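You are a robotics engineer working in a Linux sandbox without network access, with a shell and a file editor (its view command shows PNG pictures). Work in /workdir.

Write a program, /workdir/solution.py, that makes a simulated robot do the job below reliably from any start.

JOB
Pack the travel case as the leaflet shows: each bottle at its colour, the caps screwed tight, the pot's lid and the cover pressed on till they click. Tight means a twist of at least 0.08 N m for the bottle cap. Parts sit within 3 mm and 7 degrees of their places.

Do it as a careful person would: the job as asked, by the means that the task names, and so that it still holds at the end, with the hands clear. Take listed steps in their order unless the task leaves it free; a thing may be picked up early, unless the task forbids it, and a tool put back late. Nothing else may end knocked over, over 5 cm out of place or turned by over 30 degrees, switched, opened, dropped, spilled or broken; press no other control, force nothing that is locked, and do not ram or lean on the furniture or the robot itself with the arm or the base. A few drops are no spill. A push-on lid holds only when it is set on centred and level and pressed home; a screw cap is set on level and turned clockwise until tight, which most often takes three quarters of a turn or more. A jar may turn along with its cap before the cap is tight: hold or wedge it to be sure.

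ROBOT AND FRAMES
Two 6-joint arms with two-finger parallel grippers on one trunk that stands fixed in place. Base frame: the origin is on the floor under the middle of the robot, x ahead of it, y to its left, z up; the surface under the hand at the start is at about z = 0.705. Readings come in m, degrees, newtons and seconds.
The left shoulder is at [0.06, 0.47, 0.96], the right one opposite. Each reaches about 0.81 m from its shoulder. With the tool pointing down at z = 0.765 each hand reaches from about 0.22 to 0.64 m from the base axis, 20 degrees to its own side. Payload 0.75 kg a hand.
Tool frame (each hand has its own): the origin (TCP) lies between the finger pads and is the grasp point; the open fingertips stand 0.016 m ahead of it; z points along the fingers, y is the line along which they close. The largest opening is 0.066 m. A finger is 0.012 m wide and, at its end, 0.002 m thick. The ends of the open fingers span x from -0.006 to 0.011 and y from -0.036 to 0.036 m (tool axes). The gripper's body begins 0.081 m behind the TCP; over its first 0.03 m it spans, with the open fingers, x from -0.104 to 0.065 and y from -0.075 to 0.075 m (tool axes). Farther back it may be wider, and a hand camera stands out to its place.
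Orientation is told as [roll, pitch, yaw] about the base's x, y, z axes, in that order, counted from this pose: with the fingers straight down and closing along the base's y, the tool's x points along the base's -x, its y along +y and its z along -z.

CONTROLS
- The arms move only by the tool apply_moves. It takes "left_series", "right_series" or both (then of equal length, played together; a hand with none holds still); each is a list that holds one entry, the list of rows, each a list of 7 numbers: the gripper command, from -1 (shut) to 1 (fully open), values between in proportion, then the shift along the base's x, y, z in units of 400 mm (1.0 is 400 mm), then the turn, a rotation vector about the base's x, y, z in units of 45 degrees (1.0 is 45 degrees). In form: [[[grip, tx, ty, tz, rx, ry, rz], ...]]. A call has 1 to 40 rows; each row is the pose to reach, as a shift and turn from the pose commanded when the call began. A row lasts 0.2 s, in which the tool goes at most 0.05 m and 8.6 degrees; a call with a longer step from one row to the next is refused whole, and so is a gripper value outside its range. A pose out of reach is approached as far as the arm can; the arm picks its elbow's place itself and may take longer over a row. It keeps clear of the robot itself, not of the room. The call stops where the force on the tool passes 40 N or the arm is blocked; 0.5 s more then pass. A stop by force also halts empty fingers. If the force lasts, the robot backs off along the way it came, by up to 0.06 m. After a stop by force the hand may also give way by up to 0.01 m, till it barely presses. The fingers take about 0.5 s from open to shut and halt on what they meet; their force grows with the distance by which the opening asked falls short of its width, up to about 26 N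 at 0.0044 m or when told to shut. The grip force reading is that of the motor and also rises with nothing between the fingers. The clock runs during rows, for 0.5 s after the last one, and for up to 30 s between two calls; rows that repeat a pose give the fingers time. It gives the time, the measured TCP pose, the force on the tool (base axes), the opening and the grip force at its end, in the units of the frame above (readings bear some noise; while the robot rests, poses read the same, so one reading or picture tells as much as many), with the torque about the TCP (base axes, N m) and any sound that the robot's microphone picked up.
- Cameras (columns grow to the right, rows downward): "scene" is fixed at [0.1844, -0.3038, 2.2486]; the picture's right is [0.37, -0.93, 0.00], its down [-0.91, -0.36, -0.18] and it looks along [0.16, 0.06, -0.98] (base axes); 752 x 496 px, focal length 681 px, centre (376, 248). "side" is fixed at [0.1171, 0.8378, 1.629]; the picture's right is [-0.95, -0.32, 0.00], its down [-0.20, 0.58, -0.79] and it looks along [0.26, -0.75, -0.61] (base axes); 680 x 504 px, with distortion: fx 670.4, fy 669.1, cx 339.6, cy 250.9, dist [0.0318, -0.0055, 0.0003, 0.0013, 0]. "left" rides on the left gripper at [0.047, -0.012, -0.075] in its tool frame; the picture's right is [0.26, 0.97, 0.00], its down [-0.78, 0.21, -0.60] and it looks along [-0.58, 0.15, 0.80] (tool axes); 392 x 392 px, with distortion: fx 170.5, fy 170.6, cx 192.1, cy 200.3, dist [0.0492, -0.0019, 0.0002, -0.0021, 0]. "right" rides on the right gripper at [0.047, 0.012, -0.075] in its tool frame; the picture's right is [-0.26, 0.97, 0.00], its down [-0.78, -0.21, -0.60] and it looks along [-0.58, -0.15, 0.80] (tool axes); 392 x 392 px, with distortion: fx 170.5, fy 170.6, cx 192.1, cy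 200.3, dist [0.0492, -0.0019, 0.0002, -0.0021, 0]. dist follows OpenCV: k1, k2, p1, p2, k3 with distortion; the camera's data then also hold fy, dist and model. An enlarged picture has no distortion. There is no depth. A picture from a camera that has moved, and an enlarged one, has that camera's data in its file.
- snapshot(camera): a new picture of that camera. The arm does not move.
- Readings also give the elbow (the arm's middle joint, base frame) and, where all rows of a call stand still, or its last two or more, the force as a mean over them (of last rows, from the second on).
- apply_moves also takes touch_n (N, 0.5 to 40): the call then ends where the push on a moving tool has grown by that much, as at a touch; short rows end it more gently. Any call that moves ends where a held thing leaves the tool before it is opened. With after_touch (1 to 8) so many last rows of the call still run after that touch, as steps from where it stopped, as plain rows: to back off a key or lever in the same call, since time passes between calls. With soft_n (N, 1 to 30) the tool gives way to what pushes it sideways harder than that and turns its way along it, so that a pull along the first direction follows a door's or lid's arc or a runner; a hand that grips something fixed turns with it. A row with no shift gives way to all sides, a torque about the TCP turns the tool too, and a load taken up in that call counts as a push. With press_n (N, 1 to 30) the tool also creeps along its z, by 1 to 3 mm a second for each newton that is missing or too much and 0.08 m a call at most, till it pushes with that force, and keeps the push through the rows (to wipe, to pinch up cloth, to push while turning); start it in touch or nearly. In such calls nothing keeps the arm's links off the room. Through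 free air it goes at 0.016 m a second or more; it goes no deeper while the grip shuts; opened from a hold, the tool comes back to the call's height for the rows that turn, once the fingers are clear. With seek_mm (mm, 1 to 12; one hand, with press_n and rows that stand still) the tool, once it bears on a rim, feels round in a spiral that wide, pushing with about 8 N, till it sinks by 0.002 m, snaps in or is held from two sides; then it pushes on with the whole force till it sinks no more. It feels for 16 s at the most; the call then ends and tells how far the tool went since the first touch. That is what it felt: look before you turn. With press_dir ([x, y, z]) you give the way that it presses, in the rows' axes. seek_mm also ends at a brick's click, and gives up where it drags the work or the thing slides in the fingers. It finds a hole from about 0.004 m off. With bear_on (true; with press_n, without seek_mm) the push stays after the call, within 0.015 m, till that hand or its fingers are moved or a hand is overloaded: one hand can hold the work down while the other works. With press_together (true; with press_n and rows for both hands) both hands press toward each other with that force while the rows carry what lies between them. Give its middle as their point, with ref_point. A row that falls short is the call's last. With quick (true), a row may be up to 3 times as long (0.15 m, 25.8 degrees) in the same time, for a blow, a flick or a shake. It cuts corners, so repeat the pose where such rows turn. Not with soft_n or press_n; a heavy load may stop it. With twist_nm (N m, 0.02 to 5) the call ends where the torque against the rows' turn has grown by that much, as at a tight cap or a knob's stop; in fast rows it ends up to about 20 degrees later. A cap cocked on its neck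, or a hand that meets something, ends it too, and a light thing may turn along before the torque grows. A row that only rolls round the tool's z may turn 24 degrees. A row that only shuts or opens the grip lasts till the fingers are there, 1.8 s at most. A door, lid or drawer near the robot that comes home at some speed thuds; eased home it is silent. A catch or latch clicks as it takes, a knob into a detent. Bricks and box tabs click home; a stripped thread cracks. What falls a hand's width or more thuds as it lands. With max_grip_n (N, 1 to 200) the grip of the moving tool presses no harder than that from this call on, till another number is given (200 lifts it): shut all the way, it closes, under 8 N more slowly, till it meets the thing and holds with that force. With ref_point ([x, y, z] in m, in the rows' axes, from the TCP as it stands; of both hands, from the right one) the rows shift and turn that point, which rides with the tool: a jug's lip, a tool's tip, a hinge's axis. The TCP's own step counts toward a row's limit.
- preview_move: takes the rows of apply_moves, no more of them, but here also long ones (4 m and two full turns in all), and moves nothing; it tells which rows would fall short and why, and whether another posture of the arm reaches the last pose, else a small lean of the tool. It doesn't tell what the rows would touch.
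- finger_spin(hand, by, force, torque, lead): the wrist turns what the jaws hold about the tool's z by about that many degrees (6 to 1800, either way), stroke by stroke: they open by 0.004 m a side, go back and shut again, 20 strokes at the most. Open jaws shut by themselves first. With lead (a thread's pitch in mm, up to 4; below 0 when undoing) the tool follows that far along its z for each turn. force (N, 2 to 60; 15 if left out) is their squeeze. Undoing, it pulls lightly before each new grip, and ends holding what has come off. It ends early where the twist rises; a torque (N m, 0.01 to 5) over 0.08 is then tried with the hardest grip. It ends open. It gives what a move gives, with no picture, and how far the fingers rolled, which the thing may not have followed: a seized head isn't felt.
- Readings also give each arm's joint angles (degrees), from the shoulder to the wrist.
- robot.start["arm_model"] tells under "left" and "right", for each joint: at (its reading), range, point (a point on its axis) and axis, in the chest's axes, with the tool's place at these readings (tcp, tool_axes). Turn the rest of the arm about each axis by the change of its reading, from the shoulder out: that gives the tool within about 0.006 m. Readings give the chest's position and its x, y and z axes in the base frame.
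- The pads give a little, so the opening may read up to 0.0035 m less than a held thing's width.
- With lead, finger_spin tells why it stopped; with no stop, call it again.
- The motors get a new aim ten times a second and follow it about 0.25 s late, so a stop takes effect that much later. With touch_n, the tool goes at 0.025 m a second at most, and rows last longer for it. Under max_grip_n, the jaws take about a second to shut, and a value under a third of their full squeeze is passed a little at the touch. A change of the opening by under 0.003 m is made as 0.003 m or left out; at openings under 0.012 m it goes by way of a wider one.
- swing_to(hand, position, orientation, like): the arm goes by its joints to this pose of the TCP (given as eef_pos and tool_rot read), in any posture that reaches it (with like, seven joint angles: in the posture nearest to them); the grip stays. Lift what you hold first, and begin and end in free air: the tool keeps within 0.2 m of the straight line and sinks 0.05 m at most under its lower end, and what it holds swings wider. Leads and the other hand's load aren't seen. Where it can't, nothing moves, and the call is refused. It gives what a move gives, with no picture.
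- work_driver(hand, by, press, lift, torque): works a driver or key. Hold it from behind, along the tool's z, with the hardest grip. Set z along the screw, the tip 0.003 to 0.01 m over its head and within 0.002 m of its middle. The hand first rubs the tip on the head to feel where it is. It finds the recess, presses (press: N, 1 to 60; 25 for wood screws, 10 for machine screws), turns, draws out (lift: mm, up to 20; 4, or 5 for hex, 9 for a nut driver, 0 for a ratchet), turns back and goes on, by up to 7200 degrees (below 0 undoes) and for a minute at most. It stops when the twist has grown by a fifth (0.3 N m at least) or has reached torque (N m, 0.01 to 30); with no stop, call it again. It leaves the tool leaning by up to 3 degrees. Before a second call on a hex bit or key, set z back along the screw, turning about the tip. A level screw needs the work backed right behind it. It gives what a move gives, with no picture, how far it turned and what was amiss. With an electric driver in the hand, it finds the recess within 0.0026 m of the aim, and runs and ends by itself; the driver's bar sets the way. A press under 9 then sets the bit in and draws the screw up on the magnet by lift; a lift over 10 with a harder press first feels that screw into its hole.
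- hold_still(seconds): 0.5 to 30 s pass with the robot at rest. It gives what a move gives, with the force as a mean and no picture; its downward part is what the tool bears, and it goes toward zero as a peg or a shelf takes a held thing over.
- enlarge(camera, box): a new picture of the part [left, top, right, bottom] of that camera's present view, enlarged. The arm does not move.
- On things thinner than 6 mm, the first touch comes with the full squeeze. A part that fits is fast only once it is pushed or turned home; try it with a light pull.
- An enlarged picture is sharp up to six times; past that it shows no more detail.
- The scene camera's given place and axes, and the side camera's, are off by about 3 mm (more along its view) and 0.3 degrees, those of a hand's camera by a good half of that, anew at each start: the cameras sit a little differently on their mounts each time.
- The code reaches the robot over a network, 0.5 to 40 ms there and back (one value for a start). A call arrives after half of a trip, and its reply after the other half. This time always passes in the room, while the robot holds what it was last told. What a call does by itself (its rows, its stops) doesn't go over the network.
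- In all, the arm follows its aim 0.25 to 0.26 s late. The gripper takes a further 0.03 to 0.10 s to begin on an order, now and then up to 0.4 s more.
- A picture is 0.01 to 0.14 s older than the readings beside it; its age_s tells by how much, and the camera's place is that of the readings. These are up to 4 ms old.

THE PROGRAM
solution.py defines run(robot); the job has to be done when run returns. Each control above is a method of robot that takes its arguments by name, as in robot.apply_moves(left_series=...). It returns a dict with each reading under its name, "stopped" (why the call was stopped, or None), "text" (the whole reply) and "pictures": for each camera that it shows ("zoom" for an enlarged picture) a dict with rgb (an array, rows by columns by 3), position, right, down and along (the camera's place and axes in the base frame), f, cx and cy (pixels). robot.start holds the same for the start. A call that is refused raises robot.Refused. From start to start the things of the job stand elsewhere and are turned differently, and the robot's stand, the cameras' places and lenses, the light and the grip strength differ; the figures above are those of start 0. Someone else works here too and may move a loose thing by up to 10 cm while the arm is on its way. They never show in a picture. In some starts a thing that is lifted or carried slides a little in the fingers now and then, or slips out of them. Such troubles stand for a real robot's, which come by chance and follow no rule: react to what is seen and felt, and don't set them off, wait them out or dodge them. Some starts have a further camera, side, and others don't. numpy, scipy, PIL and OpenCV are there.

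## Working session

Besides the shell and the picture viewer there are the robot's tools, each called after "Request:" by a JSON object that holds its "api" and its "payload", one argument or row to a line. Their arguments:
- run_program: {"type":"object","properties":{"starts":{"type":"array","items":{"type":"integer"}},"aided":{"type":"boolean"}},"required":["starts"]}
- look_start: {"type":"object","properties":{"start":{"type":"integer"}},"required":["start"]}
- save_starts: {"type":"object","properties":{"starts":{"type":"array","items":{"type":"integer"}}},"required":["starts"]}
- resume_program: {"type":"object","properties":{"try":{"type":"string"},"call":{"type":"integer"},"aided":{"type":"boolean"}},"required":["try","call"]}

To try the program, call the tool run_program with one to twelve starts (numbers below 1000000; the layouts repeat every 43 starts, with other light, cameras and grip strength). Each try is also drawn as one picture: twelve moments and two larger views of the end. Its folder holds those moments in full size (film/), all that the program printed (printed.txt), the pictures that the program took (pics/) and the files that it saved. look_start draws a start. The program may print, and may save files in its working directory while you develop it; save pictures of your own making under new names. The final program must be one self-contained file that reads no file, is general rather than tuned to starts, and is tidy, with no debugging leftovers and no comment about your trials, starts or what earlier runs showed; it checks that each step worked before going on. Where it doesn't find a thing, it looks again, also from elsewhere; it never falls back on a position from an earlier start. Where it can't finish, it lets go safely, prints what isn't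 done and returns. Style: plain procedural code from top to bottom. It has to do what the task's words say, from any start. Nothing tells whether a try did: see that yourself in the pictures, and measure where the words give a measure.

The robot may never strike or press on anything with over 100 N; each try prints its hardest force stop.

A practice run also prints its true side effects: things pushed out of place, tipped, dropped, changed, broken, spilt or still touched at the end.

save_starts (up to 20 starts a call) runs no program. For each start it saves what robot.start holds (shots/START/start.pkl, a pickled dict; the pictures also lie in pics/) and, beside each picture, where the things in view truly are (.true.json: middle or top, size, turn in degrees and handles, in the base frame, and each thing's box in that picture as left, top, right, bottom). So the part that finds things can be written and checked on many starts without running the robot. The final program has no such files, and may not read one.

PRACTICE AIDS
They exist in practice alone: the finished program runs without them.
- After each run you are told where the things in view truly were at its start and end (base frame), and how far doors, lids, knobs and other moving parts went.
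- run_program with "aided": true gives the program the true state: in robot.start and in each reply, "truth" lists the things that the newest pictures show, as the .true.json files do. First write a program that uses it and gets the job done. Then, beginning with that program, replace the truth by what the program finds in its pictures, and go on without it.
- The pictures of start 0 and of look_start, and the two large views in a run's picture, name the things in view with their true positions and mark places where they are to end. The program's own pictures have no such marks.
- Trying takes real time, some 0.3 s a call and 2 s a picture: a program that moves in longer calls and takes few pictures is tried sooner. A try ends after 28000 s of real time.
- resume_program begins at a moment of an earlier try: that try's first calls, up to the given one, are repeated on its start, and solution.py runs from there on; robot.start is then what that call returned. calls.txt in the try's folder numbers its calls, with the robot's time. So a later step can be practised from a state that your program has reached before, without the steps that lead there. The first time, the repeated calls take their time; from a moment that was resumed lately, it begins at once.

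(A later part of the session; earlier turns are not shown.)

```bash
cd /workdir; cat src/a_arm.py src/b_shapes.py
```

```text
"""Packs the travel case: bottles, caps, pot, lid, soap and cover, in the leaflet's order."""
from types import SimpleNamespace as Record

import cv2
import numpy as np
from scipy.spatial import ConvexHull
from scipy.spatial.transform import Rotation

# ---------------------------------------------------------------- arm model

UP = np.array([0.0, 0.0, 1.0])
DOWN = np.diag([-1.0, 1.0, -1.0])
FLANGE = np.array([[0, 0, 1.0], [0, 1, 0], [-1, 0, 0]])
UPPER, UPPER_BEND = np.hypot(0.05955, 0.3), np.arctan2(0.05955, 0.3)
FORE, HAND = 0.3, 0.1997
LOW = np.radians([-170, -100, 24, -173, 10, -173])
HIGH = np.radians([170, 69.5, 170, 173, 122, 173])
SLACK = np.radians([0.11, 1.1, 0.33, 0.03, 0.1, 0.14])    # how far friction lets a joint trail
STIFFNESS = np.array([43.0, 265, 227, 11, 37, 11])          # N m per radian
FULL_OPEN = 0.066
PINCH = np.array([0.0, 0.0, 0.011])    # where the fingers hold a thing, in the tool's frame

world = Record(robot=None, reading=None, heard="", arms={}, things={})


class Trouble(Exception):
    """A step did not work out."""


def turn(vector):
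    return Rotation.from_rotvec(vector).as_matrix()


def about(axis, angle):
    c, s = np.cos(angle), np.sin(angle)
    i, j = (axis + 1) % 3, (axis + 2) % 3
    R = np.eye(3)
    R[i, i], R[i, j], R[j, i], R[j, j] = c, -s, s, c
    return R


def turn_between(R0, R1):
    return Rotation.from_matrix(R1 @ R0.T).as_rotvec()


def norm(vector):
    return np.linalg.norm(vector, axis=-1)


def chain(arm, q):
    """Tool position, tool axes, Jacobian and joint places of the ideal arm."""
    A = about(2, q[0])
    B = A @ about(1, q[1] + q[2] - np.pi / 2)
    C = B @ about(0, q[3])
    D = C @ about(1, q[4])
    R = D @ about(0, q[5]) @ FLANGE
    elbow = arm.shoulder + A @ about(1, q[1] + UPPER_BEND)[:, 2] * UPPER
    wrist = elbow + FORE * B[:, 0]
    p = wrist + HAND * R[:, 2]
    axes = np.array([UP, A[:, 1], A[:, 1], B[:, 0], C[:, 1], D[:, 0]])
    places = np.array([arm.shoulder, arm.shoulder, elbow, wrist, wrist, wrist])
    return p, R, np.hstack([np.cross(axes, p - places), axes]).T, places


def tool(arm, q=None):
    """The true pose of the tool at these joint readings (default: the present ones)."""
    p, R = chain(arm, (arm.q if q is None else q) + arm.error[:6])[:2]
    return p + arm.error[6:], R


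def solve(arm, p, R):
    """The joint readings that give these true tool poses; nan where one is out of reach."""
    x, y, z = np.moveaxis(p - arm.error[6:] - HAND * R[..., 2] - arm.shoulder, -1, 0)
    bend = np.arccos(np.clip((x * x + y * y + z * z - UPPER ** 2 - FORE ** 2) / (2 * UPPER * FORE), -1, 1))
    lean = np.arctan2(np.hypot(x, y), z) - np.arctan2(FORE * np.sin(bend), UPPER + FORE * np.cos(bend))
    waist = np.arctan2(y, x)
    c, s = np.cos(waist)[..., None], np.sin(waist)[..., None]
    outward, sideways = c * R[..., 0, :] + s * R[..., 1, :], c * R[..., 1, :] - s * R[..., 0, :]
    c, s = np.cos(lean + bend)[..., None], np.sin(lean + bend)[..., None]
    along, below = s * outward + c * R[..., 2, :], c * outward - s * R[..., 2, :]
    q = np.stack([waist, lean - UPPER_BEND, bend + UPPER_BEND, np.arctan2(sideways[..., 2], below[..., 2]),
                  np.arccos(np.clip(along[..., 2], -1, 1)), np.arctan2(along[..., 1], -along[..., 0])], -1)
    q -= arm.error[:6]
    return np.where(((q > LOW) & (q < HIGH)).all(-1, keepdims=True), q, np.nan)


def joints(arm, p, R):
    q = solve(arm, p, R)
    return None if np.isnan(q[0]) else q


def line(arm, start, end, gap=0.01):
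    """Joint readings along the straight way between two tool poses, or None."""
    spin = turn_between(start[1], end[1])
    count = int(max(norm(end[0] - start[0]) / gap, norm(spin) / 0.1)) + 1
    way = [joints(arm, start[0] + (end[0] - start[0]) * s, turn(spin * s) @ start[1])
           for s in np.arange(count + 1) / count]
    if any(q is None for q in way) or abs(np.diff(way, axis=0)).max() > 0.6:
        return None
    return way[1:]


# ---------------------------------------------------------------- moving

def take_reading(reading):
    """Keeps a reply; the coarse joint angles are sharpened with the finer tool position."""
    world.reading = reading
    world.heard += str(reading.get("heard") or "")
    for arm in world.arms.values():
        q = np.radians(np.delete(reading[arm.name + "_joint angles"], 2)) * arm.signs
        p, _, J, _ = chain(arm, q)
        J = J[:3]
        arm.q = q + J.T @ np.linalg.solve(J @ J.T + 0.004 * np.eye(3), reading[arm.name + "_eef_pos"] - p)
        arm.width = reading[arm.name + "_width"]
    return reading


def command_for(arm, q):
    """The joint command under which the arm rests at q: it makes up for sag, friction and push."""
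    sag = np.radians([0, -0.8, 0.2, 0, -0.4, 0] + np.sin(q[1] + UPPER_BEND) * np.array([0, -0.85, -0.95, 0, 0.6, 0]))
    return q + sag + SLACK * arm.slack + arm.trim + arm.push


def play(arm, commands, pace=0.04, rest=0, **options):
    """Sends joint commands as rows. False if the robot stopped them."""
    poses = [chain(arm, arm.command)[:2]]
    for q0, q1 in zip([arm.command] + commands, commands):
        p, R = chain(arm, q1)[:2]
        spin = max(norm(turn_between(poses[-1][1], R)), abs(q1 - q0).max())
        count = int(1.15 * max(norm(p - poses[-1][0]) / pace, spin / 0.15)) + 1
        poses += [chain(arm, q0 + (q1 - q0) * (i + 1) / count)[:2] for i in range(count)]
    poses += poses[-1:] * rest
    arm.command = commands[-1]
    grip = 2 * arm.opening / FULL_OPEN - 1
    for first in range(0, len(poses) - 1, 40):
        p0, R0 = poses[first]
        rows = [[grip, *((p - p0) / 0.4), *(np.degrees(turn_between(R0, R)) / 45)]
                for p, R in poses[first + 1:first + 41]]
        series = {arm.name + "_series": [np.array(rows).tolist()]}
        if take_reading(world.robot.apply_moves(**series, **options))["stopped"]:
            lose_track(arm)
            return False
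    return True


def lose_track(arm):
    """After the robot has changed the command by itself, takes it to be where the arm rests."""
    arm.slack, arm.trim, arm.push = np.zeros((3, 6))
    arm.goal, arm.command, arm.tracked = arm.q, command_for(arm, arm.q), False


def regain_track(arm):
    """In free air, sets the command to a known pose close by."""
    if not arm.tracked:
        p, R = chain(arm, arm.command)[:2]
        take_reading(world.robot.swing_to(
            hand=arm.name, position=p.tolist(), like=list(world.reading[arm.name + "_joint angles"]),
            orientation=Rotation.from_matrix(R @ DOWN).as_euler("xyz", degrees=True).tolist()))
        arm.trim, arm.tracked = np.zeros(6), True


def follow(arm, way, **options):
    """Leads the joints through a list of readings, taking up each joint's slack as it turns round."""
    commands = []
    for q in way:
        before = arm.slack
        arm.slack = np.where(abs(q - arm.goal) > 5e-4, np.sign(q - arm.goal), before)
        if not commands and arm.slack[1] != before[1]:
            commands.append(command_for(arm, arm.goal))
        arm.goal = q
        commands.append(command_for(arm, q))
    return play(arm, commands, **options)


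def miss(arm):
    """By how much the tool misses its goal: shift and turn."""
    (p, R), (p1, R1) = tool(arm), tool(arm, arm.goal)
    return np.r_[p1 - p, turn_between(R, R1)]


def settle(arm, across=0.0006, height=0.0015, tilt=0.012, tries=10):
    """Corrects the arm, by the wrist where that will do, till its fingertips or what they hold are at the goal."""
    point = arm.hold[0] if arm.held else PINCH
    weight = 1 / np.array([across, across, height, tilt, tilt, tilt])
    for _ in range(tries):
        error, (_, R, J, _) = miss(arm), chain(arm, arm.q)
        error[:3] += np.cross(error[3:], R @ point)
        J[:3] += np.cross(J[3:].T, R @ point).T
        if norm(error[:2]) < across and abs(error[2]) < height and norm(error[3:]) < tilt:
            return
        J, error = J * weight[:, None], error * weight
        step = np.linalg.solve(J.T @ J + np.diag([150.0, 300, 100, 50, 50, 50]) ** 2, J.T @ error)
        wanted = abs(step) > np.radians([0.05, 0.08, 0.12, 0.1, 0.1, 0.2])
        arm.slack = np.where(wanted, np.sign(step), arm.slack)
        arm.trim = arm.trim + 0.85 * step
        play(arm, [command_for(arm, arm.goal)])


def set_opening(arm, opening, **options):
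    arm.opening = float(np.clip(opening, 0, FULL_OPEN))
    play(arm, [arm.command], rest=3, **options)


def set_push(arm, force, seconds=1.0):
    """Loads the soft joints so that a tool in touch pushes with this force and keeps its tilt."""
    arm.push = chain(arm, arm.q)[2][:3].T @ force / STIFFNESS
    return play(arm, list(np.linspace(arm.command, command_for(arm, arm.goal), int(seconds / 0.2) + 1)[1:]))

# ---------------------------------------------------------------- shapes
# A thing is a pose (origin: middle of its foot) and a few convex pieces.

TABLE_Z, BOARD_Z, CASE_TOP = 0.705, 0.711, 0.030


def ring(radius, z, count=32):
    angle = np.arange(count) * 2 * np.pi / count
    return np.c_[radius * np.cos(angle), radius * np.sin(angle), np.full(count, z)]


def plate(x0, x1, y0, y1, z):
    return np.array([[x0, y0, z], [x1, y0, z], [x1, y1, z], [x0, y1, z]])


def piece(*sections):
    corners = np.unique(np.vstack(sections), axis=0)
    hull = ConvexHull(corners)
    return Record(corners=corners, faces=corners[hull.simplices], planes=np.unique(hull.equations.round(7), axis=0))


def skin(pieces, gap):
    """Points about `gap` apart on the surface of the pieces."""
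    points = []
    for face in np.vstack([part.faces for part in pieces]):
        n = int(norm(face - np.roll(face, 1, 0)).max() / gap * 1.5) + 1
        points += [np.array([i, j, n - i - j]) @ face / n for i in range(n + 1) for j in range(n + 1 - i)]
    corners = np.vstack([part.corners for part in pieces])
    points = np.vstack([corners, points])
    keep = np.unique((points / gap).round(), axis=0, return_index=True)[1]
    return points[np.union1d(keep, np.arange(len(corners)))]


def block(half_x, half_y, z0, z1, bevel=0.0):
    return piece(*(plate(x - half_x, half_x - x, y - half_y, half_y - y, height)
                   for x, y, z in bevel * (1 - np.eye(3)) for height in (z0 + z, z1 - z)))


def drum(*profile):
    return piece(*(ring(radius, z) for radius, z in profile))


SHEET = np.array([[x, y, z] for x in (-0.21, 0.21) for y, z in ((-0.0965, 0), (0.0565, 0.265))])
SHAPES = {
    "board": [block(0.26, 0.16, -0.006, 0)],
    "case": [block(0.104, 0.028, 0, 0.018, 0.0006), block(0.1005, 0.0242, 0.014, CASE_TOP, 0.0006)],
    "bottle": [drum((0.015, 0), (0.016, 0.001), (0.016, 0.0607), (0.0122, 0.066)),
               drum((0.0084, 0.066), (0.0084, 0.0755), (0.0076, 0.078))],
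    "cap": [drum((0.0126, 0), (0.0126, 0.017), (0.0116, 0.018))],
    "pot": [drum((0.017, 0), (0.019, 0.002), (0.019, 0.028)), drum((0.016, 0.028), (0.016, 0.034), (0.0146, 0.036))],
    "lid": [drum((0.019, 0), (0.019, 0.0123), (0.0183, 0.013))],
    "soap": [block(0.011, 0.018, 0, 0.056, 0.0013)],
    "cover": [piece(plate(-0.104, 0.104, -0.028, 0.028, 0), block(0.104, 0.028, 0, 0.0823, 0.002).corners),
              block(0.025, 0.007, 0.082, 0.096, 0.002)],
    "leaflet": [piece(SHEET, plate(-0.21, 0.21, -0.0965, 0.0965, 0))],
    "deck": [block(0.17, 0.62, -0.07, 0)],
}
PLACES = {"pink": -0.079, "yellow": -0.041, "green": -0.003, "orange": 0.039, "purple": 0.080}

# The finger on the +y side with its inner face at y = 0: blade and mount.
FINGER = [piece(plate(-0.0018, 0.008, 0, 0.0019, 0.016), plate(-0.023, 0.0206, 0.0057, 0.0277, -0.045)),
          piece(plate(-0.023, 0.021, 0.005, 0.028, -0.043), plate(-0.026, 0.03, 0.002, 0.04, -0.056),
                plate(-0.026, 0.03, 0.002, 0.04, -0.081))]
# The gripper's rail, the bracket on either side of it and the wrist.
PALM = [piece(*(plate(-0.03, 0.035, -0.075, 0.075, z) for z in (-0.081, -0.108))),
        piece(*(plate(0.03, 0.066, -0.035, 0.035, z) for z in (-0.072, -0.112))),
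        piece(plate(-0.062, -0.06, -0.024, 0.024, -0.112), plate(-0.106, -0.102, -0.024, 0.024, -0.094),
              plate(-0.12, -0.03, -0.027, 0.027, -0.14)),
        block(0.032, 0.036, -0.23, -0.108)]
FINGER_SKIN, PALM_SKIN = np.vstack([skin(FINGER[:1], 0.006), skin(FINGER[1:], 0.015)]), skin(PALM, 0.018)
SKINS = {kind: skin(SHAPES[kind], 0.012) for kind in SHAPES if kind not in ("board", "leaflet", "deck")}


def new_thing(kind, colour, p, R):
    return Record(kind=kind, colour=colour, p=np.array(p, float), R=R, pieces=SHAPES[kind], packed=False)


def moved(thing, p, R):
    return Record(**{**vars(thing), "p": p, "R": R})


def fingers(p, R, width):
    """The two fingers of a tool at this pose, as things."""
    return [Record(kind="finger", colour="dark", p=p + side * R[:, 1] * width / 2, R=R * [1, side, 1], pieces=FINGER)
            for side in (1, -1)]


def placed(thing, points):
    return points @ thing.R.T + thing.p


def corners_of(thing, margin=0.0):
    corners = np.vstack([part.corners for part in thing.pieces])
    low, high = corners.min(0) - margin, corners.max(0) + margin
    return placed(thing, np.vstack([plate(low[0], high[0], low[1], high[1], z) for z in (low[2], high[2])]))


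def middle(thing):
    return corners_of(thing).mean(0)


def distance(thing, points):
    """How far the points lie outside the thing (below zero: inside)."""
    local = (points - thing.p) @ thing.R
    return np.min([(local @ part.planes[:, :3].T + part.planes[:, 3]).max(-1) for part in thing.pieces], axis=0)


def hides(thing, eye, points, margin):
    """Which points the thing, grown by the margin, hides from the eye."""
    start, rays = (eye - thing.p) @ thing.R, (points - eye) @ thing.R
    hidden = np.zeros(len(points), bool)
    for part in thing.pieces:
        rate = rays @ part.planes[:, :3].T
        crossing = (margin - part.planes[:, 3] - part.planes[:, :3] @ start) / (rate + 1e-12)
        enter = np.where(rate < 0, crossing, 0).max(1)
        hidden |= (enter < np.where(rate >= 0, crossing, 9).min(1)) & (enter < 1)
    return hidden



# ---------------------------------------------------------------- the map

KIT = {"case": ("case", "blue"), "cover": ("cover", "clear"), "pink bottle": ("bottle", "pink"),
       "yellow bottle": ("bottle", "yellow"), "green bottle": ("bottle", "green"), "soap": ("soap", "purple"),
       "lid": ("lid", "orange"), "pot": ("pot", "white"),
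       "pink cap": ("cap", "white"), "yellow cap": ("cap", "white"), "green cap": ("cap", "white")}
# Over the board: the foot of a packed thing, where it first meets its place, and where it waits above it.
SEAT = {"bottle": 0.006, "cap": 0.072, "pot": 0.018, "lid": 0.046, "soap": 0.010, "cover": 0.018}
MOUTH = {"bottle": CASE_TOP, "cap": 0.084, "pot": CASE_TOP, "lid": 0.054, "soap": CASE_TOP, "cover": CASE_TOP}
HOVER = {"bottle": 0.055, "cap": 0.129, "pot": 0.055, "lid": 0.105, "soap": 0.055, "cover": 0.102}


def seat(name, case=None):
    """The thing of this name as it sits in the packed case."""
    case, (kind, colour) = case or world.things["case"], KIT[name]
    x = {"pot": PLACES["orange"], "cover": 0}.get(kind, PLACES.get(name.split()[0], PLACES.get(colour)))
    return new_thing(kind, colour, placed(case, np.array([x, 0, SEAT[kind]])), case.R)


def packed(name):
    return Record(**{**vars(seat(name)), "packed": True})


def contents(thing):
    """What is packed in the thing, if it is the case."""
    return [seat(name, thing) for name, other in world.things.items() if other.packed and thing.kind == "case"]


def others_than(*things):
    """The map without these things and their contents."""
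    case = any(thing and thing.kind == "case" for thing in things)
    return [t for t in world.things.values() if all(t is not thing for thing in things) and not (case and t.packed)]


def enter(name, thing):
    """Puts a thing on the map; what is packed goes along with the case."""
    world.things[name] = thing
    for other, content in list(world.things.items()) if name == "case" else ():
        if content.packed:
            world.things[other] = packed(other)
```

```bash
cd /workdir; cat src/c_vision.py src/e_route.py
```

```text
# ---------------------------------------------------------------- seeing

# Hue angle, its tolerance and the least saturation, in the plane of log(R/G) and log(B/G).
HUES = {"blue": (125, 30, 0.30), "pink": (20, 26, 0.25), "purple": (66, 23, 0.22),
        "yellow": (-82, 17, 0.55), "orange": (-50, 18, 0.5), "green": (-148, 31, 0.35)}


def view_from(picture, arm=None):
    """A picture without distortion and its camera; a hand's camera is put where the calibration has it."""
    image, f = picture["rgb"].astype(np.float32), picture["f"]
    centre = np.array([picture["cx"], picture["cy"]]) - 0.5
    if "dist" in picture:
        lens = np.array([[f, 0, centre[0]], [0, picture["fy"], centre[1]], [0, 0, 1]])
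        f *= 1 + max(0, picture["dist"][0]) * (norm(centre) / f) ** 2 * 0.8
        plain = np.array([[f, 0, centre[0]], [0, f, centre[1]], [0, 0, 1]])
        maps = cv2.initUndistortRectifyMap(lens, np.array(picture["dist"]), None, plain, image.shape[1::-1], cv2.CV_32FC1)
        image = np.clip(cv2.remap(image, *maps, cv2.INTER_CUBIC, borderMode=cv2.BORDER_REPLICATE), 0, 255)
    axes = Rotation.from_matrix(np.array([picture[k] for k in ("right", "down", "along")]).T).as_matrix()
    view = Record(image=image, f=f, centre=centre, p=np.array(picture["position"], float), R=axes, fingers=[],
                  lens=(picture["f"], picture.get("dist", [0])[0]))
    if arm:
        mount_camera(view, arm)
    else:
        view.p += world.scene_shift
    return view


def mount_camera(view, arm):
    p, R = tool(arm)
    view.p, view.R, view.fingers = p + R @ arm.mount[0], R @ arm.mount[1], fingers(p, R, arm.width)


def project(view, points):
    local = (points - view.p) @ view.R
    return view.centre + view.f * local[..., :2] / np.maximum(local[..., 2:], 1e-3)


def sample(image, pixels):
    flat = pixels.astype(np.float32).reshape(-1, pixels.shape[-2], 2)
    found = cv2.remap(image, flat[..., 0], flat[..., 1], cv2.INTER_LINEAR)
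    return found.reshape(pixels.shape[:-1] + image.shape[2:])


def in_sight(view, points, blockers, margin=0.002):
    pixels, size = project(view, points), np.array(view.image.shape[1::-1])
    seen = ((points - view.p) @ view.R[:, 2] > 0.02) & (pixels > 3).all(1) & (pixels < size - 4).all(1)
    for thing in blockers:
        if seen.any():
            seen[seen] = ~hides(thing, view.p, points[seen], margin)
    return seen


def ramp(value, low, high):
    return np.clip((value - low) / (high - low), 0, 1)


def likeness(rgb, colour):
    """How well pixels fit a colour, from 0 to 1."""
    logs = np.log(rgb + 4)
    red, blue = logs[..., 0] - logs[..., 1], logs[..., 2] - logs[..., 1]
    strength = np.hypot(red, blue)
    if colour not in HUES:
        return ramp(strength, 0.42, 0.3)
    hue, tolerance, least = HUES[colour]
    off = (np.degrees(np.arctan2(blue, red)) - hue + 180) % 360 - 180
    return np.exp(-(off / tolerance) ** 4) * ramp(strength, 0.65 * least, 1.25 * least)


def edge_likeness(inner, outer, colour):
    """How well the colours on both sides of an edge fit the outline of a thing."""
    if colour in HUES:
        return np.clip(likeness(inner, colour) - 0.8 * likeness(outer, colour), 0, 1)
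    brighter = np.log((inner.sum(-1) + 12) / (outer.sum(-1) + 12))
    if colour == "white":
        return likeness(inner, colour) * (0.6 + 0.4 * ramp(brighter, 0.02, 0.4))
    if colour == "dark":
        return likeness(inner, colour) * ramp(-brighter, 0.02, 0.4)
    return np.ones(brighter.shape)


def contour(view, corners):
    """Points along the outline of the corners' hull, and the outward normals in the picture."""
    pixels = project(view, corners)
    order = cv2.convexHull(pixels.astype(np.float32), returnPoints=False)[:, 0]
    order = np.r_[order, order[0]]
    steps = np.diff(pixels[order], axis=0)
    run = np.r_[0, np.cumsum(norm(steps))]
    along = np.linspace(0, run[-1], int(np.clip(run[-1] / 4, 24, 240)), endpoint=False)
    i = np.searchsorted(run, along, "right") - 1
    share = ((along - run[i]) / norm(steps)[i])[:, None]
    return corners[order[i]] * (1 - share) + corners[order[i + 1]] * share, steps[i, ::-1] * [1, -1] / norm(steps)[i, None]


def outlines(thing, close=False):
    """The hulls whose outlines show in a picture, each with its colour. Seen close, a cap's rounded edge is none."""
    hulls = [(part.corners, thing.colour) for part in thing.pieces]
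    if thing.kind == "case":
        hulls = [(np.vstack([corners for corners, _ in hulls]), "blue")]
        for colour in ("pink", "yellow", "green"):
            for y in (-0.0214, 0.0214):
                x = PLACES[colour]
                hulls.append((plate(x - 0.014, x + 0.014, y - 0.00225, y + 0.00225, CASE_TOP), colour))
    elif thing.kind == "cap" and not close:
        hulls.append((ring(0.012, 0.0177), "white"))
    elif thing.kind == "cover":
        hulls[1] = (hulls[1][0], "blue")
    elif thing.kind == "leaflet":
        hulls = [(SHEET, "white")]
    elif thing.kind == "finger":
        hulls = hulls[:1]
    return [(placed(thing, corners), colour) for corners, colour in hulls]


def find_edges(view, points, normals, colour, reach):
    """For each outline point, how many pixels outward the best edge lies (nan where there is none)."""
    steps = np.arange(-reach - 3, reach + 3.01, 0.5)
    across = project(view, points)[:, None] + steps[:, None] * normals[:, None]
    rgb = sum(sample(view.image, across + k * normals[:, None, ::-1] * [1, -1]) for k in (-1, 0, 1)) / 3
    count = len(steps) - 12
    inner, outer = (sum(rgb[:, k:k + count] for k in ks) / 4 for ks in (range(4), range(9, 13)))
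    contrast = norm(rgb[:, 8:-4] - rgb[:, 4:-8]) / (norm(inner + outer) / 2 + 20)
    score = contrast / (contrast + 0.1) * edge_likeness(inner, outer, colour) * np.exp(-0.5 * (steps[6:-6] / reach) ** 2)
    before, here, after = contrast[:, :-2], contrast[:, 1:-1], contrast[:, 2:]
    score = score[:, 1:-1] * ((here >= before) & (here >= after) & (here > 0.04))
    best = np.arange(len(points)), score.argmax(1)
    fine = 0.25 * (before - after)[best] / ((before - 2 * here + after)[best] - 1e-9)
    return np.where(score[best] > 0.08, steps[7:-7][best[1]] + fine, np.nan)


def measure(view, thing, blockers, reach):
    """The visible outline points, their pixel offsets and how these change as a point moves."""
    found = [np.zeros((0, 7))]
    for corners, colour in outlines(thing, view.f / norm(thing.p - view.p) > 3200):
        points, normals = contour(view, corners)
        seen = in_sight(view, points, blockers)
        if thing.kind == "finger":
            seen &= (points - thing.p) @ thing.R[:, 2] > -0.025
        elif thing.kind in ("bottle", "pot"):
            seen &= ~hides(thing, view.p, 2 * points - view.p, -0.0003)
        if seen.any():
            points, normals = points[seen], normals[seen]
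            local = (points - view.p) @ view.R
            slope = np.c_[normals, -(normals * local[:, :2]).sum(1) / local[:, 2]] * view.f / local[:, 2:]
            found.append(np.c_[points, slope @ view.R.T, find_edges(view, points, normals, colour, reach)])
    found = np.vstack(found)
    return found[:, :3], found[:, 3:6], found[:, 6]


def shifted(thing, twist, pivot):
    R = turn(twist[3:])
    return moved(thing, pivot + twist[:3] + R @ (thing.p - pivot), R @ thing.R)


def align(views, things, pivot, spread, reaches, others=(), start=(0, 0, 0, 0, 0, 0)):
    """The shift and turn about the pivot that lays the things' outlines on the edges in the views.

    Also gives its information matrix, and how many outline points fit of how many in sight.
    """
    twist, prior = np.array(start, float), np.linalg.inv(spread)
    for reach in reaches:
        trial = [shifted(thing, twist, pivot) for thing in things]
        rows, offsets = [], []
        for view in views:
            for thing in trial:
                blockers = [t for t in [*trial, *others, *view.fingers]
                            if t is not thing and t.kind != "board" and thing.kind != "finger"]
                points, slope, offset = measure(view, thing, blockers, reach)
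                rows.append(np.c_[slope, np.cross(points - pivot - twist[:3], slope)])
                offsets.append(offset)
        rows, offsets = np.vstack(rows), np.hstack(offsets)
        in_view, rows, offsets = len(offsets), rows[~np.isnan(offsets)], offsets[~np.isnan(offsets)]
        step, error = np.zeros(6), np.maximum(0.25, 0.0002 * norm(rows[:, :3]))
        for scale in np.array([4, 2, 1, 1, 1]) * max(reach / 3, 0.8):
            weight = 1 / (1 + ((offsets - rows @ step) / scale) ** 2) ** 2 / error ** 2 / max(1, len(offsets) / 10)
            information = rows.T @ (rows * weight[:, None]) + prior
            step = np.linalg.solve(information, rows.T @ (weight * offsets) - prior @ twist)
        twist = twist + step
    fitting = (abs(offsets - rows @ step) < np.maximum(1.2, 2 * error)).sum()
    return Record(twist=twist, information=information, fitting=fitting, in_view=in_view)


def spread_of(shift, spin, axes=np.eye(3)):
    """A covariance from standard deviations (m, degrees) along the given axes."""
    frame = np.kron(np.eye(2), axes)
    return frame @ np.diag(np.r_[np.broadcast_to(shift, 3), np.radians(np.broadcast_to(spin, 3))] ** 2) @ frame.T


def snapshot(camera):
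    reply = world.robot.snapshot(camera=camera)
    return view_from(reply["pictures"][camera], world.arms.get(camera))


def close_up(camera, points):
    """An enlarged view that holds the points, or None where the camera is not turned to them."""
    view, arm = world.cameras[camera], world.arms.get(camera)
    if arm:
        mount_camera(view, arm)
    rays = (project(view, points) - view.centre) / view.f
    rays *= 1 + view.lens[1] * np.minimum(norm(rays), 2)[:, None] ** 2
    size = np.array(view.image.shape[1::-1])
    pixels = np.clip(view.centre + view.lens[0] * rays, 0, size)
    if np.ptp(pixels, axis=0).min() < 2:
        return None
    least = max(1 / 6, 0.0002 * view.f / norm(points.mean(0) - view.p))
    span = size * np.clip((np.ptp(pixels, axis=0) / size).max(), least, 1)
    corner = np.clip((pixels.min(0) + pixels.max(0) - span) / 2, 0, size - span)
    box = [int(round(value)) for value in (*corner, *(corner + span))]
    reply = world.robot.enlarge(camera=camera, box=box)
    return view_from(reply["pictures"]["zoom"], arm)


def refit(view, thing, spread, doubt, others, pivot=None):
    """Fits a thing to a view, searching `doubt` metres round its outline. Gives the thing and the share that fits."""
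    pivot = middle(thing) if pivot is None else pivot
    reach = int(np.clip(doubt * view.f / norm(pivot - view.p), 3, 40))
    reaches = [r for r in (reach, reach // 2, reach // 4) if r > 4] + [4, 3, 3]
    fit = align([view], [thing, *contents(thing)], pivot, spread, reaches, others)
    return shifted(thing, fit.twist, pivot), fit.fitting / max(fit.in_view, 30)

# ---------------------------------------------------------------- keeping clear

LEVERS = np.array([0.75, 0.75, 0.5, 0.25, 0.25, 0.12])    # m of the hand's way for a radian of each joint


def hand_points(arm, q, width):
    """Points on the surface of the hand and along the underside of the forearm."""
    p, R = tool(arm, q)
    blade = FINGER_SKIN + [0, width / 2, 0]
    places = chain(arm, q)[3]
    forearm = np.linspace(places[2], places[3], 10) - 0.04 * UP
    return np.vstack([np.vstack([blade, blade * [1, -1, 1], PALM_SKIN]) @ R.T + p, forearm])


def clearance(points, obstacles, floor=True):
    """The least room round the points, up to 0.04 m. The table and the board may be neared a little more."""
    room = min(0.04, points[:, 2].min() - TABLE_Z + 0.004) if floor else 0.04
    for thing in obstacles:
        if thing.kind == "board" and not floor:
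            continue
        corners = corners_of(thing, 0.04)
        near = points[((points > corners.min(0)) & (points < corners.max(0))).all(1)]
        if len(near):
            room = min(room, distance(thing, near).min() + {"board": 0.004, "leaflet": -0.006}.get(thing.kind, 0))
    return room


def held_pose(arm, q=None):
    p, R = tool(arm, q)
    return moved(arm.held, p + R @ arm.hold[0], R @ arm.hold[1])


def room_at(arm, q):
    """The room round the hand, as it is now, and round what it holds."""
    points = hand_points(arm, q, arm.width)
    if arm.held:
        points = np.vstack([points, placed(held_pose(arm, q), SKINS[arm.held.kind])])
    return clearance(points, others_than(arm.held))


def joint_steps(q0, q1):
    return list(np.linspace(q0, q1, int(abs(q1 - q0).max() / 0.12) + 2)[1:])


def is_free(arm, q0, q1, needed):
    """Whether there is this much room all along the straight way in the joints."""
    length, done = norm((q1 - q0) * LEVERS) + 1e-9, 0
    while done < length:
        room = room_at(arm, q0 + (q1 - q0) * done / length)
        if room < needed:
            return False
        done += max(0.7 * room, 0.006)
    return room_at(arm, q1) >= needed


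def way_up(arm, q, height):
    """A free way from these joint readings up to a height, or None. Where it must, the hand also draws in or back."""
    p, R = tool(arm, q)
    if height <= p[2] + 1e-6:
        return [q]
    needed = min(0.006, room_at(arm, q) - 0.001)
    inward = (arm.shoulder - p) * [1, 1, 0] / norm((arm.shoulder - p)[:2])
    for aside in (0, 0.02 * inward, 0.05 * inward, -0.04 * R[:, 2], 0.1 * inward, -0.08 * R[:, 2], [0.05, 0, 0]):
        way = line(arm, (p, R), (p + (height - p[2]) * UP + aside, R), 0.02)
        if way and all(room_at(arm, step) > needed for step in way):
            return [q] + way
    return None


def joined(stops):
    return [q for pair in zip(stops, stops[1:]) for q in joint_steps(*pair)]


def plain_way(arm, start, goal):
    """A way up, across and down, as low as there is room; or None."""
    top = max(tool(arm, start)[0][2], tool(arm, goal)[0][2])
    for needed in (0.02, 0.01):
        for height in [0, top] + [z for z in (0.82, 0.85, 0.88, 0.92, 0.97, 1.04, 1.12) if z > top]:
            up, down = (way_up(arm, q, height) or way_up(arm, q, min(height, 0.85)) for q in (start, goal))
            if not (up and down):
                continue
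            first, last = up[-1], down[-1]
            for stops in ([first, last], [first, np.r_[last[:3], first[3:]], last], [first, np.r_[first[:3], last[3:]], last]):
                if all(is_free(arm, *pair, needed) for pair in zip(stops, stops[1:])):
                    return up[1:] + joined(stops) + down[-2::-1]
    return None


def winding_way(arm, start, goal):
    """A way found by growing a tree of free steps from either end till they meet; or None."""
    needed = min(0.012, room_at(arm, start) - 0.001, room_at(arm, goal) - 0.001)
    low, high = np.maximum(np.minimum(start, goal) - 0.7, LOW), np.minimum(np.maximum(start, goal) + 0.7, HIGH)
    trees, dice = ([[start]], [[goal]]), np.random.default_rng(world.setbacks)

    def grow(tree, target):
        branch = min(tree, key=lambda branch: norm((branch[-1] - target) * LEVERS))
        for q in joint_steps(branch[-1], target):
            if not is_free(arm, branch[-1], q, needed):
                break
            branch = branch + [q]
            tree.append(branch)
        return branch

    for k in range(300 if needed > 0 else 0):
        one = grow(trees[k % 2], dice.uniform(low, high))
        other = grow(trees[1 - k % 2], one[-1])
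        if norm(one[-1] - other[-1]) < 1e-6:
            way, stops = (one + other[::-1])[::-1 if k % 2 else 1], [start]
            while way:
                i = max(i for i, q in enumerate(way) if i < 2 or is_free(arm, stops[-1], q, needed))
                stops, way = stops + [way[i]], way[i + 1:]
            return joined(stops)
    return None


def travel(arm, goal):
    """Moves through free air to these joint readings."""
    if goal is None:
        raise Trouble(f"out of reach of the {arm.name} arm")
    regain_track(arm)
    way = plain_way(arm, arm.goal, goal) or winding_way(arm, arm.goal, goal)
    if not way:
        raise Trouble(f"no free way for the {arm.name} arm")
    way = [q for last, q in zip([arm.goal] + way, way) if abs(q - last).max() > 1e-6] or [goal]
    if abs(goal - arm.goal)[:3].max() > 0.2:
        arm.trim = np.zeros(6)
    if not follow(arm, way):
        raise Trouble(f"the {arm.name} arm was stopped on its way")


def glide(arm, p, R, pace=0.012, **options):
    """Moves the tool straight to a pose."""
    way = line(arm, tool(arm, arm.goal), (p, R), pace * 0.8)
    if way is None:
        raise Trouble(f"out of reach of the {arm.name} arm")
    return follow(arm, way, **options)


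def rise(arm, height, pace=0.012):
    p, R = tool(arm, arm.goal)
    return glide(arm, p + height * UP, R, pace)


def park(arm):
    """Draws the arm back to where it hides nothing from the fixed cameras."""
    R = about(2, 0.4 * arm.side)
    goal = joints(arm, arm.shoulder + R @ [0.25, 0, 0.19], R @ DOWN)
    if abs(goal - arm.goal).max() > 0.1:
        travel(arm, goal)
```

```bash
cd /workdir; cat src/f_calib.py src/g_find.py
```

```text
# ---------------------------------------------------------------- calibrating the arms
# arm.error holds six joint offsets and the shift of the arm against the map.

ERROR_SPREAD = np.diag(np.r_[np.radians([1, 1, 1, 2.5, 2.5, 2.5]), 0.01, 0.01, 0.001] ** 2)


def calibrate_mount(arm, views):
    """Finds where the camera sits on the hand from the outlines of the fingers."""
    views = [moved(view, *arm.mount) for view in views]
    fit = align(views, fingers(np.zeros(3), np.eye(3), arm.width), np.zeros(3), spread_of(0.002, 0.01), (8, 5, 3, 2))
    if fit.fitting > 0.5 * fit.in_view:
        arm.mount = arm.mount[0] - fit.twist[:3], arm.mount[1]


def rough_turn(view, things, pivot):
    """The turn of the map about the pivot that best matches its colours and the board's rim to the view."""
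    angles = np.radians(np.arange(-7.5, 7.6, 1.5))
    turns = np.stack(np.meshgrid(angles, angles, angles), -1).reshape(-1, 3)
    matrices = turn(turns).transpose(0, 2, 1)
    score = np.zeros(len(turns))
    for thing in things:
        points, _ = contour(view, placed(thing, thing.pieces[0].corners))
        if thing.kind == "board":
            corners = placed(thing, plate(-0.26, 0.26, -0.16, 0.16, 0))
            points = np.linspace(corners, np.roll(corners, 1, 0), 20).reshape(-1, 3)
            points = points[in_sight(view, points, view.fingers, 0.008)]
            light = cv2.GaussianBlur(np.log(view.image.sum(2) + 12), (0, 0), 1.5)
            if len(points):
                inner, outer = (sample(light, project(view, (thing.p + k * (points - thing.p) - pivot) @ matrices + pivot))
                                for k in (0.96, 1.04))
                score += np.clip(2 * (outer - inner), 0, 1).sum(1)
        elif thing.colour in HUES:
            points = (0.7 * points + 0.3 * points.mean(0))[::3]
            points = points[in_sight(view, points, view.fingers, 0.008)]
            chart = cv2.GaussianBlur(likeness(view.image, thing.colour), (0, 0), 2.5)
            if len(points):
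                score += sample(chart, project(view, (points - pivot) @ matrices + pivot)).sum(1)
    return turns[score.argmax()]


def calibrate_joints(arm, view, things):
    """Improves the joint offsets by one view of the mapped things (a Kalman step)."""
    mount_camera(view, arm)
    p, _, J, _ = chain(arm, arm.q + arm.error[:6])
    p, effect = p + arm.error[6:], -np.c_[J, np.eye(6, 3)]
    spread = effect @ arm.spread @ effect.T + spread_of(0.0007, 0.25)
    rough = np.zeros(6)
    if np.trace(spread[3:, 3:]) > np.radians(2) ** 2:
        rough[3:] = rough_turn(view, things, view.p)
        rough[:3] = np.cross(rough[3:], p - view.p)
    fit = align([view], things, p, spread, (8, 5, 3, 2), start=rough)
    if fit.fitting < max(60, 0.4 * fit.in_view):
        return False
    gain = arm.spread @ effect.T @ np.linalg.inv(spread)
    arm.error += gain @ fit.twist
    arm.spread = arm.spread - gain @ (spread - np.linalg.inv(fit.information)) @ gain.T
    return True


def look_down(arm, place, yaw, lean=0.0, height=0.95):
    """Takes the hand over a place, or as near to it as it reaches, its camera facing along the yaw."""
    out = (place - arm.shoulder) * [1, 1, 0]
    p = (arm.shoulder + out * min(1, 0.54 / norm(out))) * [1, 1, 0] + height * UP
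    q = joints(arm, p, about(2, yaw) @ about(1, lean) @ DOWN)
    if q is None or room_at(arm, q) < 0.03:
        return False
    travel(arm, q)
    return True


def calibrate(arm):
    """Looks at the board from several sides until the hand's true pose is known."""
    board, views, good = world.things["board"], [], 0
    things = [thing for thing in world.things.values() if thing.kind not in ("cover", "leaflet", "deck")]
    for x, y, yaw, lean in ((-0.1, 0.12, 0, 0), (-0.06, 0, 70, 0), (0, 0.16, -80, 10), (0.08, 0.08, -160, 0),
                            (-0.12, 0.02, -30, -12), (0, 0.1, 30, 0), (-0.05, 0.1, -110, 0), (0, 0, 0, 10)):
        if not look_down(arm, board.p + [x, y * arm.side, 0], np.radians(yaw) * arm.side, np.radians(lean), 0.95):
            continue
        views.append(snapshot(arm.name))
        calibrate_mount(arm, views)
        good += calibrate_joints(arm, views[-1], things)
        if good == 5:
            break
    if good < 3:
        raise Trouble(f"the {arm.name} arm could not be calibrated")


# ---------------------------------------------------------------- finding things

LEVEL, ON_SIDE, ON_FACE, OVERTURNED = np.eye(3), about(0, np.pi / 2), about(1, np.pi / 2), about(1, np.pi)
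ROUND = ("bottle", "cap", "pot", "lid")
ASKEW = about(1, 0.4)
RESTS = {"bottle": [LEVEL, ON_FACE], "cap": [LEVEL, ASKEW, ON_FACE], "pot": [LEVEL, ON_FACE, OVERTURNED],
         "lid": [LEVEL, ON_FACE], "soap": [LEVEL, ON_SIDE, ON_FACE], "cover": [LEVEL, ON_SIDE]}
TABLE = np.array([0.47, 0, TABLE_Z]), np.array([0.3, 0.55])    # middle and half size of the searched area


def grid(half, gap):
    x, y = (np.arange(-(size // gap), size // gap + 0.5) * gap for size in np.broadcast_to(half, 2))
    return np.stack(np.meshgrid(x, y, 0), -1).reshape(-1, 3)


def over_board(points, margin=0.0):
    board = world.things.get("board")
    return board is None or (abs((points - board.p) @ board.R)[..., :2] < np.array([0.26, 0.16]) - margin).all(-1)


def mark(thing):
    """The point by which a thing is searched: its middle, or the cover's handle."""
    return placed(thing, np.array([0, 0, 0.089])) if thing.kind == "cover" else middle(thing)


def grounded(thing):
    """The thing raised or lowered so that it lies on the board or the table."""
    if thing.kind == "board":
        return moved(thing, np.r_[thing.p[:2], BOARD_Z], thing.R)
    points = placed(thing, np.vstack([part.corners for part in thing.pieces]))
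    floor = BOARD_Z if over_board(middle(thing)) else TABLE_Z
    return moved(thing, thing.p + (floor - points[:, 2].min()) * UP, thing.R)


def stood(thing, R, place):
    thing = moved(thing, np.zeros(3), R)
    return grounded(moved(thing, place - mark(thing), R))


def scan(view, thing, shifts, gap):
    """How well the thing's outline suits the view at each shift, give or take the gap."""
    total, count = np.zeros(len(shifts)), 0
    gap = gap * view.f / norm(thing.p - view.p)
    for corners, colour in [hull for part in [thing, *contents(thing)] for hull in outlines(part)]:
        points, normals = contour(view, corners)
        points, normals = points[::len(points) // 32 + 1], normals[::len(points) // 32 + 1]
        pixels = project(view, points)
        depth = np.minimum(gap, 0.8 * ((pixels - pixels.mean(0)) * normals).sum(1))[:, None]
        pixels = project(view, points + shifts[:, None])
        inner, outer = sample(view.image, pixels - depth * normals), sample(view.image, pixels + gap * normals)
        contrast = norm(inner - outer) / (norm(inner + outer) / 2 + 20)
        weight = np.ptp(corners, axis=0).max() ** 0.5
        total += weight * (contrast / (contrast + 0.1) * edge_likeness(inner, outer, colour)).mean(1)
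        count += weight
    return total / count


def promise(view, thing, scale):
    """A chart of the view that is over 0.25 where the thing's mark may lie. Scale: pixels to the metre."""
    def blurred(chart, metres):
        return cv2.GaussianBlur(chart, (0, 0), metres * scale)

    logs = np.log(view.image + 8)
    if thing.colour in HUES:
        return blurred(likeness(view.image, thing.colour), 0.012 if thing.kind == "case" else 0.003)
    if thing.kind == "cover":
        return 6 * (blurred(logs[..., 2] - logs[..., 0], 0.003) - blurred(logs[..., 2] - logs[..., 0], 0.012))
    if thing.kind == "board":
        return np.ones_like(logs[..., 0])
    detail = abs(blurred(logs[..., 1], 0.001) - blurred(logs[..., 1], 0.003))
    return 25 * blurred(np.minimum(detail, 0.04), 0.008) * likeness(blurred(view.image, 0.003), "white")


def guesses(view, thing, others, area):
    """Resting poses of the thing that suit the view, with their scores, and the spacing of those tried."""
    size = np.ptp(corners_of(moved(thing, thing.p, LEVEL)), axis=0).max()
    gap = max(0.0035, size / 42)
    chart = promise(view, thing, view.f / norm(area[0] - view.p))
    blockers = [t for t in [*others, *view.fingers] if t.kind in ("deck", "leaflet", "finger")]
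    found = []
    for cell in area[0] + grid(area[1] + 13 * gap, 27 * gap):
        for rest in RESTS.get(thing.kind, [LEVEL]):
            shifts = grid(13.5 * gap, gap)
            marks = mark(stood(thing, rest, cell)) + shifts
            keep = in_sight(view, marks, blockers) & (sample(chart, project(view, marks)) > 0.25)
            keep &= (abs(marks - area[0])[:, :2] < area[1]).all(1)
            for other in others if thing.kind != "board" else ():
                keep[keep] = distance(other, marks[keep]) > 0.002
            shifts = shifts[keep]
            upright = thing.kind in ROUND and abs(rest[2, 2]) > 0.99
            halves = (0,) if upright or thing.kind in ("board", "soap") else (0, np.pi)
            for half in halves if len(shifts) else ():
                yaws = [0] if upright else half + np.linspace(0, np.pi, int(size / gap), endpoint=False)
                scores = np.array([scan(view, stood(thing, about(2, yaw) @ rest, cell), shifts, gap) for yaw in yaws])
                i, j = np.unravel_index(scores.argmax(), scores.shape)
                found.append((scores[i, j], stood(thing, about(2, yaws[i]) @ rest, cell + shifts[j])))
    return sorted(found, key=lambda pair: -pair[0]), gap


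def askew(thing):
    return abs(thing.R[2]).max() < 0.998 and not (thing.kind in ROUND and abs(thing.R[2, 2]) < 0.06)


def fit_resting(view, thing, doubt, others):
    """Fits a thing that lies flat; lets it lean or lie higher only if that fits clearly better."""
    size = np.ptp(corners_of(thing), axis=0).max()
    yaw = 0.01 if thing.kind in ROUND and abs(thing.R[2, 2]) > 0.999 else np.degrees(2 * doubt / size)
    height = 0.015 if thing.kind == "board" else 0.0008
    spread = spread_of([doubt, doubt, height], [0.01, 0.01, yaw])
    flat, share = refit(view, thing, spread, doubt, others)
    for shift in sorted(grid([0.016, 0.011], 0.005), key=norm) if thing.kind == "case" else ():
        if share < 0.8:
            other, better = refit(view, moved(thing, placed(thing, shift), thing.R), spread, doubt, others)
            if better > share + 0.03:
                flat, share = other, better
    if askew(thing) or share < 0.8 and not thing.packed and thing.kind not in ("board", "case"):
        free, better = refit(view, flat, spread_of(0.003, np.degrees(0.005 / size)), 0.003, others)
        if askew(thing) or better > share + 0.15:
            return free, better - 0.1
    return flat, share


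def search(camera, view, thing, others, area):
    """Searches a view for a thing and checks the best guesses in enlarged pictures. Gives it or None."""
    found, gap = guesses(view, thing, others, area)
    if camera == "scene":
        refuted = [middle(wrong) for wrong in world.refuted if wrong.kind == thing.kind]
        found = [pair for pair in found if all(norm(middle(pair[1]) - place) > 0.015 for place in refuted)]
    best, best_score, best_share = None, 0, 0.5
    for score, guess in found[:8]:
        if score < max(0.12, 0.7 * best_score):
            break
        close = close_up(camera, corners_of(guess, 3 * gap))
        if close:
            guess, share = fit_resting(close, guess, 1.5 * gap, others)
            share -= 0.08 * (guess.R[2, 2] < 0.7 and thing.kind != "cover")
            log('   guess', thing.kind, '%.2f %.2f' % (score, share), middle(guess) * 1e3, guess.R[2, 2].round(2))  #D
            if share > best_share:
                best, best_score, best_share = guess, score, share
                best.share = share
    return best


def find_leaflet(view):
    """Finds the leaflet on its stand beside the board, by its print. The start picture shows what an arm hides."""
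    place = world.things["board"].p * [1, 1, 0] + [0, -0.5, TABLE_Z]
    scale = view.f / norm(place - view.p)
    view.image = np.maximum(view.image, world.cameras["scene"].image)
    light = np.log(view.image.sum(2) + 24)
    paper = cv2.morphologyEx(light, cv2.MORPH_CLOSE, np.ones((int(0.02 * scale) | 1,) * 2))
    ink = ramp(paper - light, 0.1, 0.4) * ramp(paper - np.percentile(paper, 90), -0.6, -0.3)
    ink = np.minimum(cv2.GaussianBlur(ink.astype(np.float32), (0, 0), 0.006 * scale), 0.15)
    spots = grid(1.25, 0.1)
    sign = 1.0 * (abs(spots).max(1) < 0.95) - (abs(spots).max(1) > 1.05)
    spots = SHEET.mean(0) + spots[:, :2] @ (SHEET[[2, 1]] - SHEET[0]) / 2
    places, turns = place + grid(0.15, 0.008), [about(2, yaw) for yaw in np.radians(np.arange(-135, -75, 3))]
    scores = np.array([sample(ink, project(view, spots @ R.T + places[:, None])) @ sign for R in turns])
    i, j = np.unravel_index(scores.argmax(), scores.shape)
    leaflet = new_thing("leaflet", "white", places[j], turns[i])
    if scores.max() > 10:
        world.things["leaflet"] = refit(view, leaflet, spread_of([0.01, 0.01, 0.0003], [0.01, 0.01, 3]), 0.012, [])[0]


def overview(area):
    return close_up("scene", area[0] + plate(*np.outer(area[1] + 0.05, [-1, 1]).ravel(), 0.03))


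def round_board():
    return world.things["board"].p + [0, 0.06, 0], np.array([0.21, 0.37])


def map_table():
    """Finds the board and the leaflet. The board's known size tells the scene camera's true height."""
    view, fixed = overview(TABLE), others_than()
    case = search("scene", view, new_thing(*KIT["case"], TABLE[0], LEVEL), fixed, TABLE)
    for area in ([(case.p, 0.12)] if case else []) + [TABLE]:
        board = search("scene", view, new_thing("board", "dark", TABLE[0], LEVEL), fixed, area)
        if board:
            world.scene_shift = (BOARD_Z - board.p[2]) * UP
            world.things["board"] = grounded(board)
            return find_leaflet(snapshot("scene"))
    raise Trouble("the board was not found")


def search_scene(names):
    """Searches the scene camera's view for these things: round the board, then on the whole table."""
    for area in (round_board(), TABLE):
        view = overview(area) if names else None
        for name in list(names):
            thing = new_thing(*KIT[name], area[0], LEVEL)
            thing = search("scene", view, thing, others_than(thing, world.things.get(name)), area)
            if thing:
                enter(name, thing)
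                names = [other for other in names if other != name]


def search_by_hand(names):
    """Takes the hands' cameras over the table till these things are found."""
    for x, y in ((-0.12, -0.15), (0.08, -0.15), (-0.12, 0.08), (0.08, 0.1), (-0.12, 0.3), (0.08, 0.33), (0, -0.33)):
        place = world.things["board"].p + [x, y, 0]
        arm, area = world.arms["left" if place[1] > 0 else "right"], (place, 0.14)
        names = [name for name in names if name not in world.things]
        park(world.arms["right" if place[1] > 0 else "left"])
        if names and look_down(arm, place, 0, 0, 1.0):
            view = close_up(arm.name, place + plate(-0.17, 0.17, -0.17, 0.17, 0.02))
            for name in names:
                thing = new_thing(*KIT[name], place, LEVEL)
                thing = search(arm.name, view, thing, others_than(thing), area)
                if thing and thing.share > 0.6:
                    enter(name, thing)
    park(arm)


def survey():
    """Brings the map up to date: things may have been moved, or have slipped."""
    for arm in world.arms.values():
        park(arm)
    view, lost = overview(round_board()), [name for name in KIT if name not in world.things]
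    for name, thing in list(world.things.items()):
        if name in KIT and not thing.packed:
            found, share = fit_resting(view, thing, 0.006, others_than(thing))
            if share < 0.55:
                lost.append(name)
            elif norm(middle(found) - middle(thing)) > 0.003 and not askew(found):
                enter(name, found)
            log('   survey', name, '%.2f' % share, (middle(found) - middle(thing)) * 1e3) if share < .6 or norm(middle(found) - middle(thing)) > 0.003 else 0  #D
    log('SURVEY', lost); dump('survey', view, [t for n, t in world.things.items() if n in KIT])  #D
    search_scene(lost)
```

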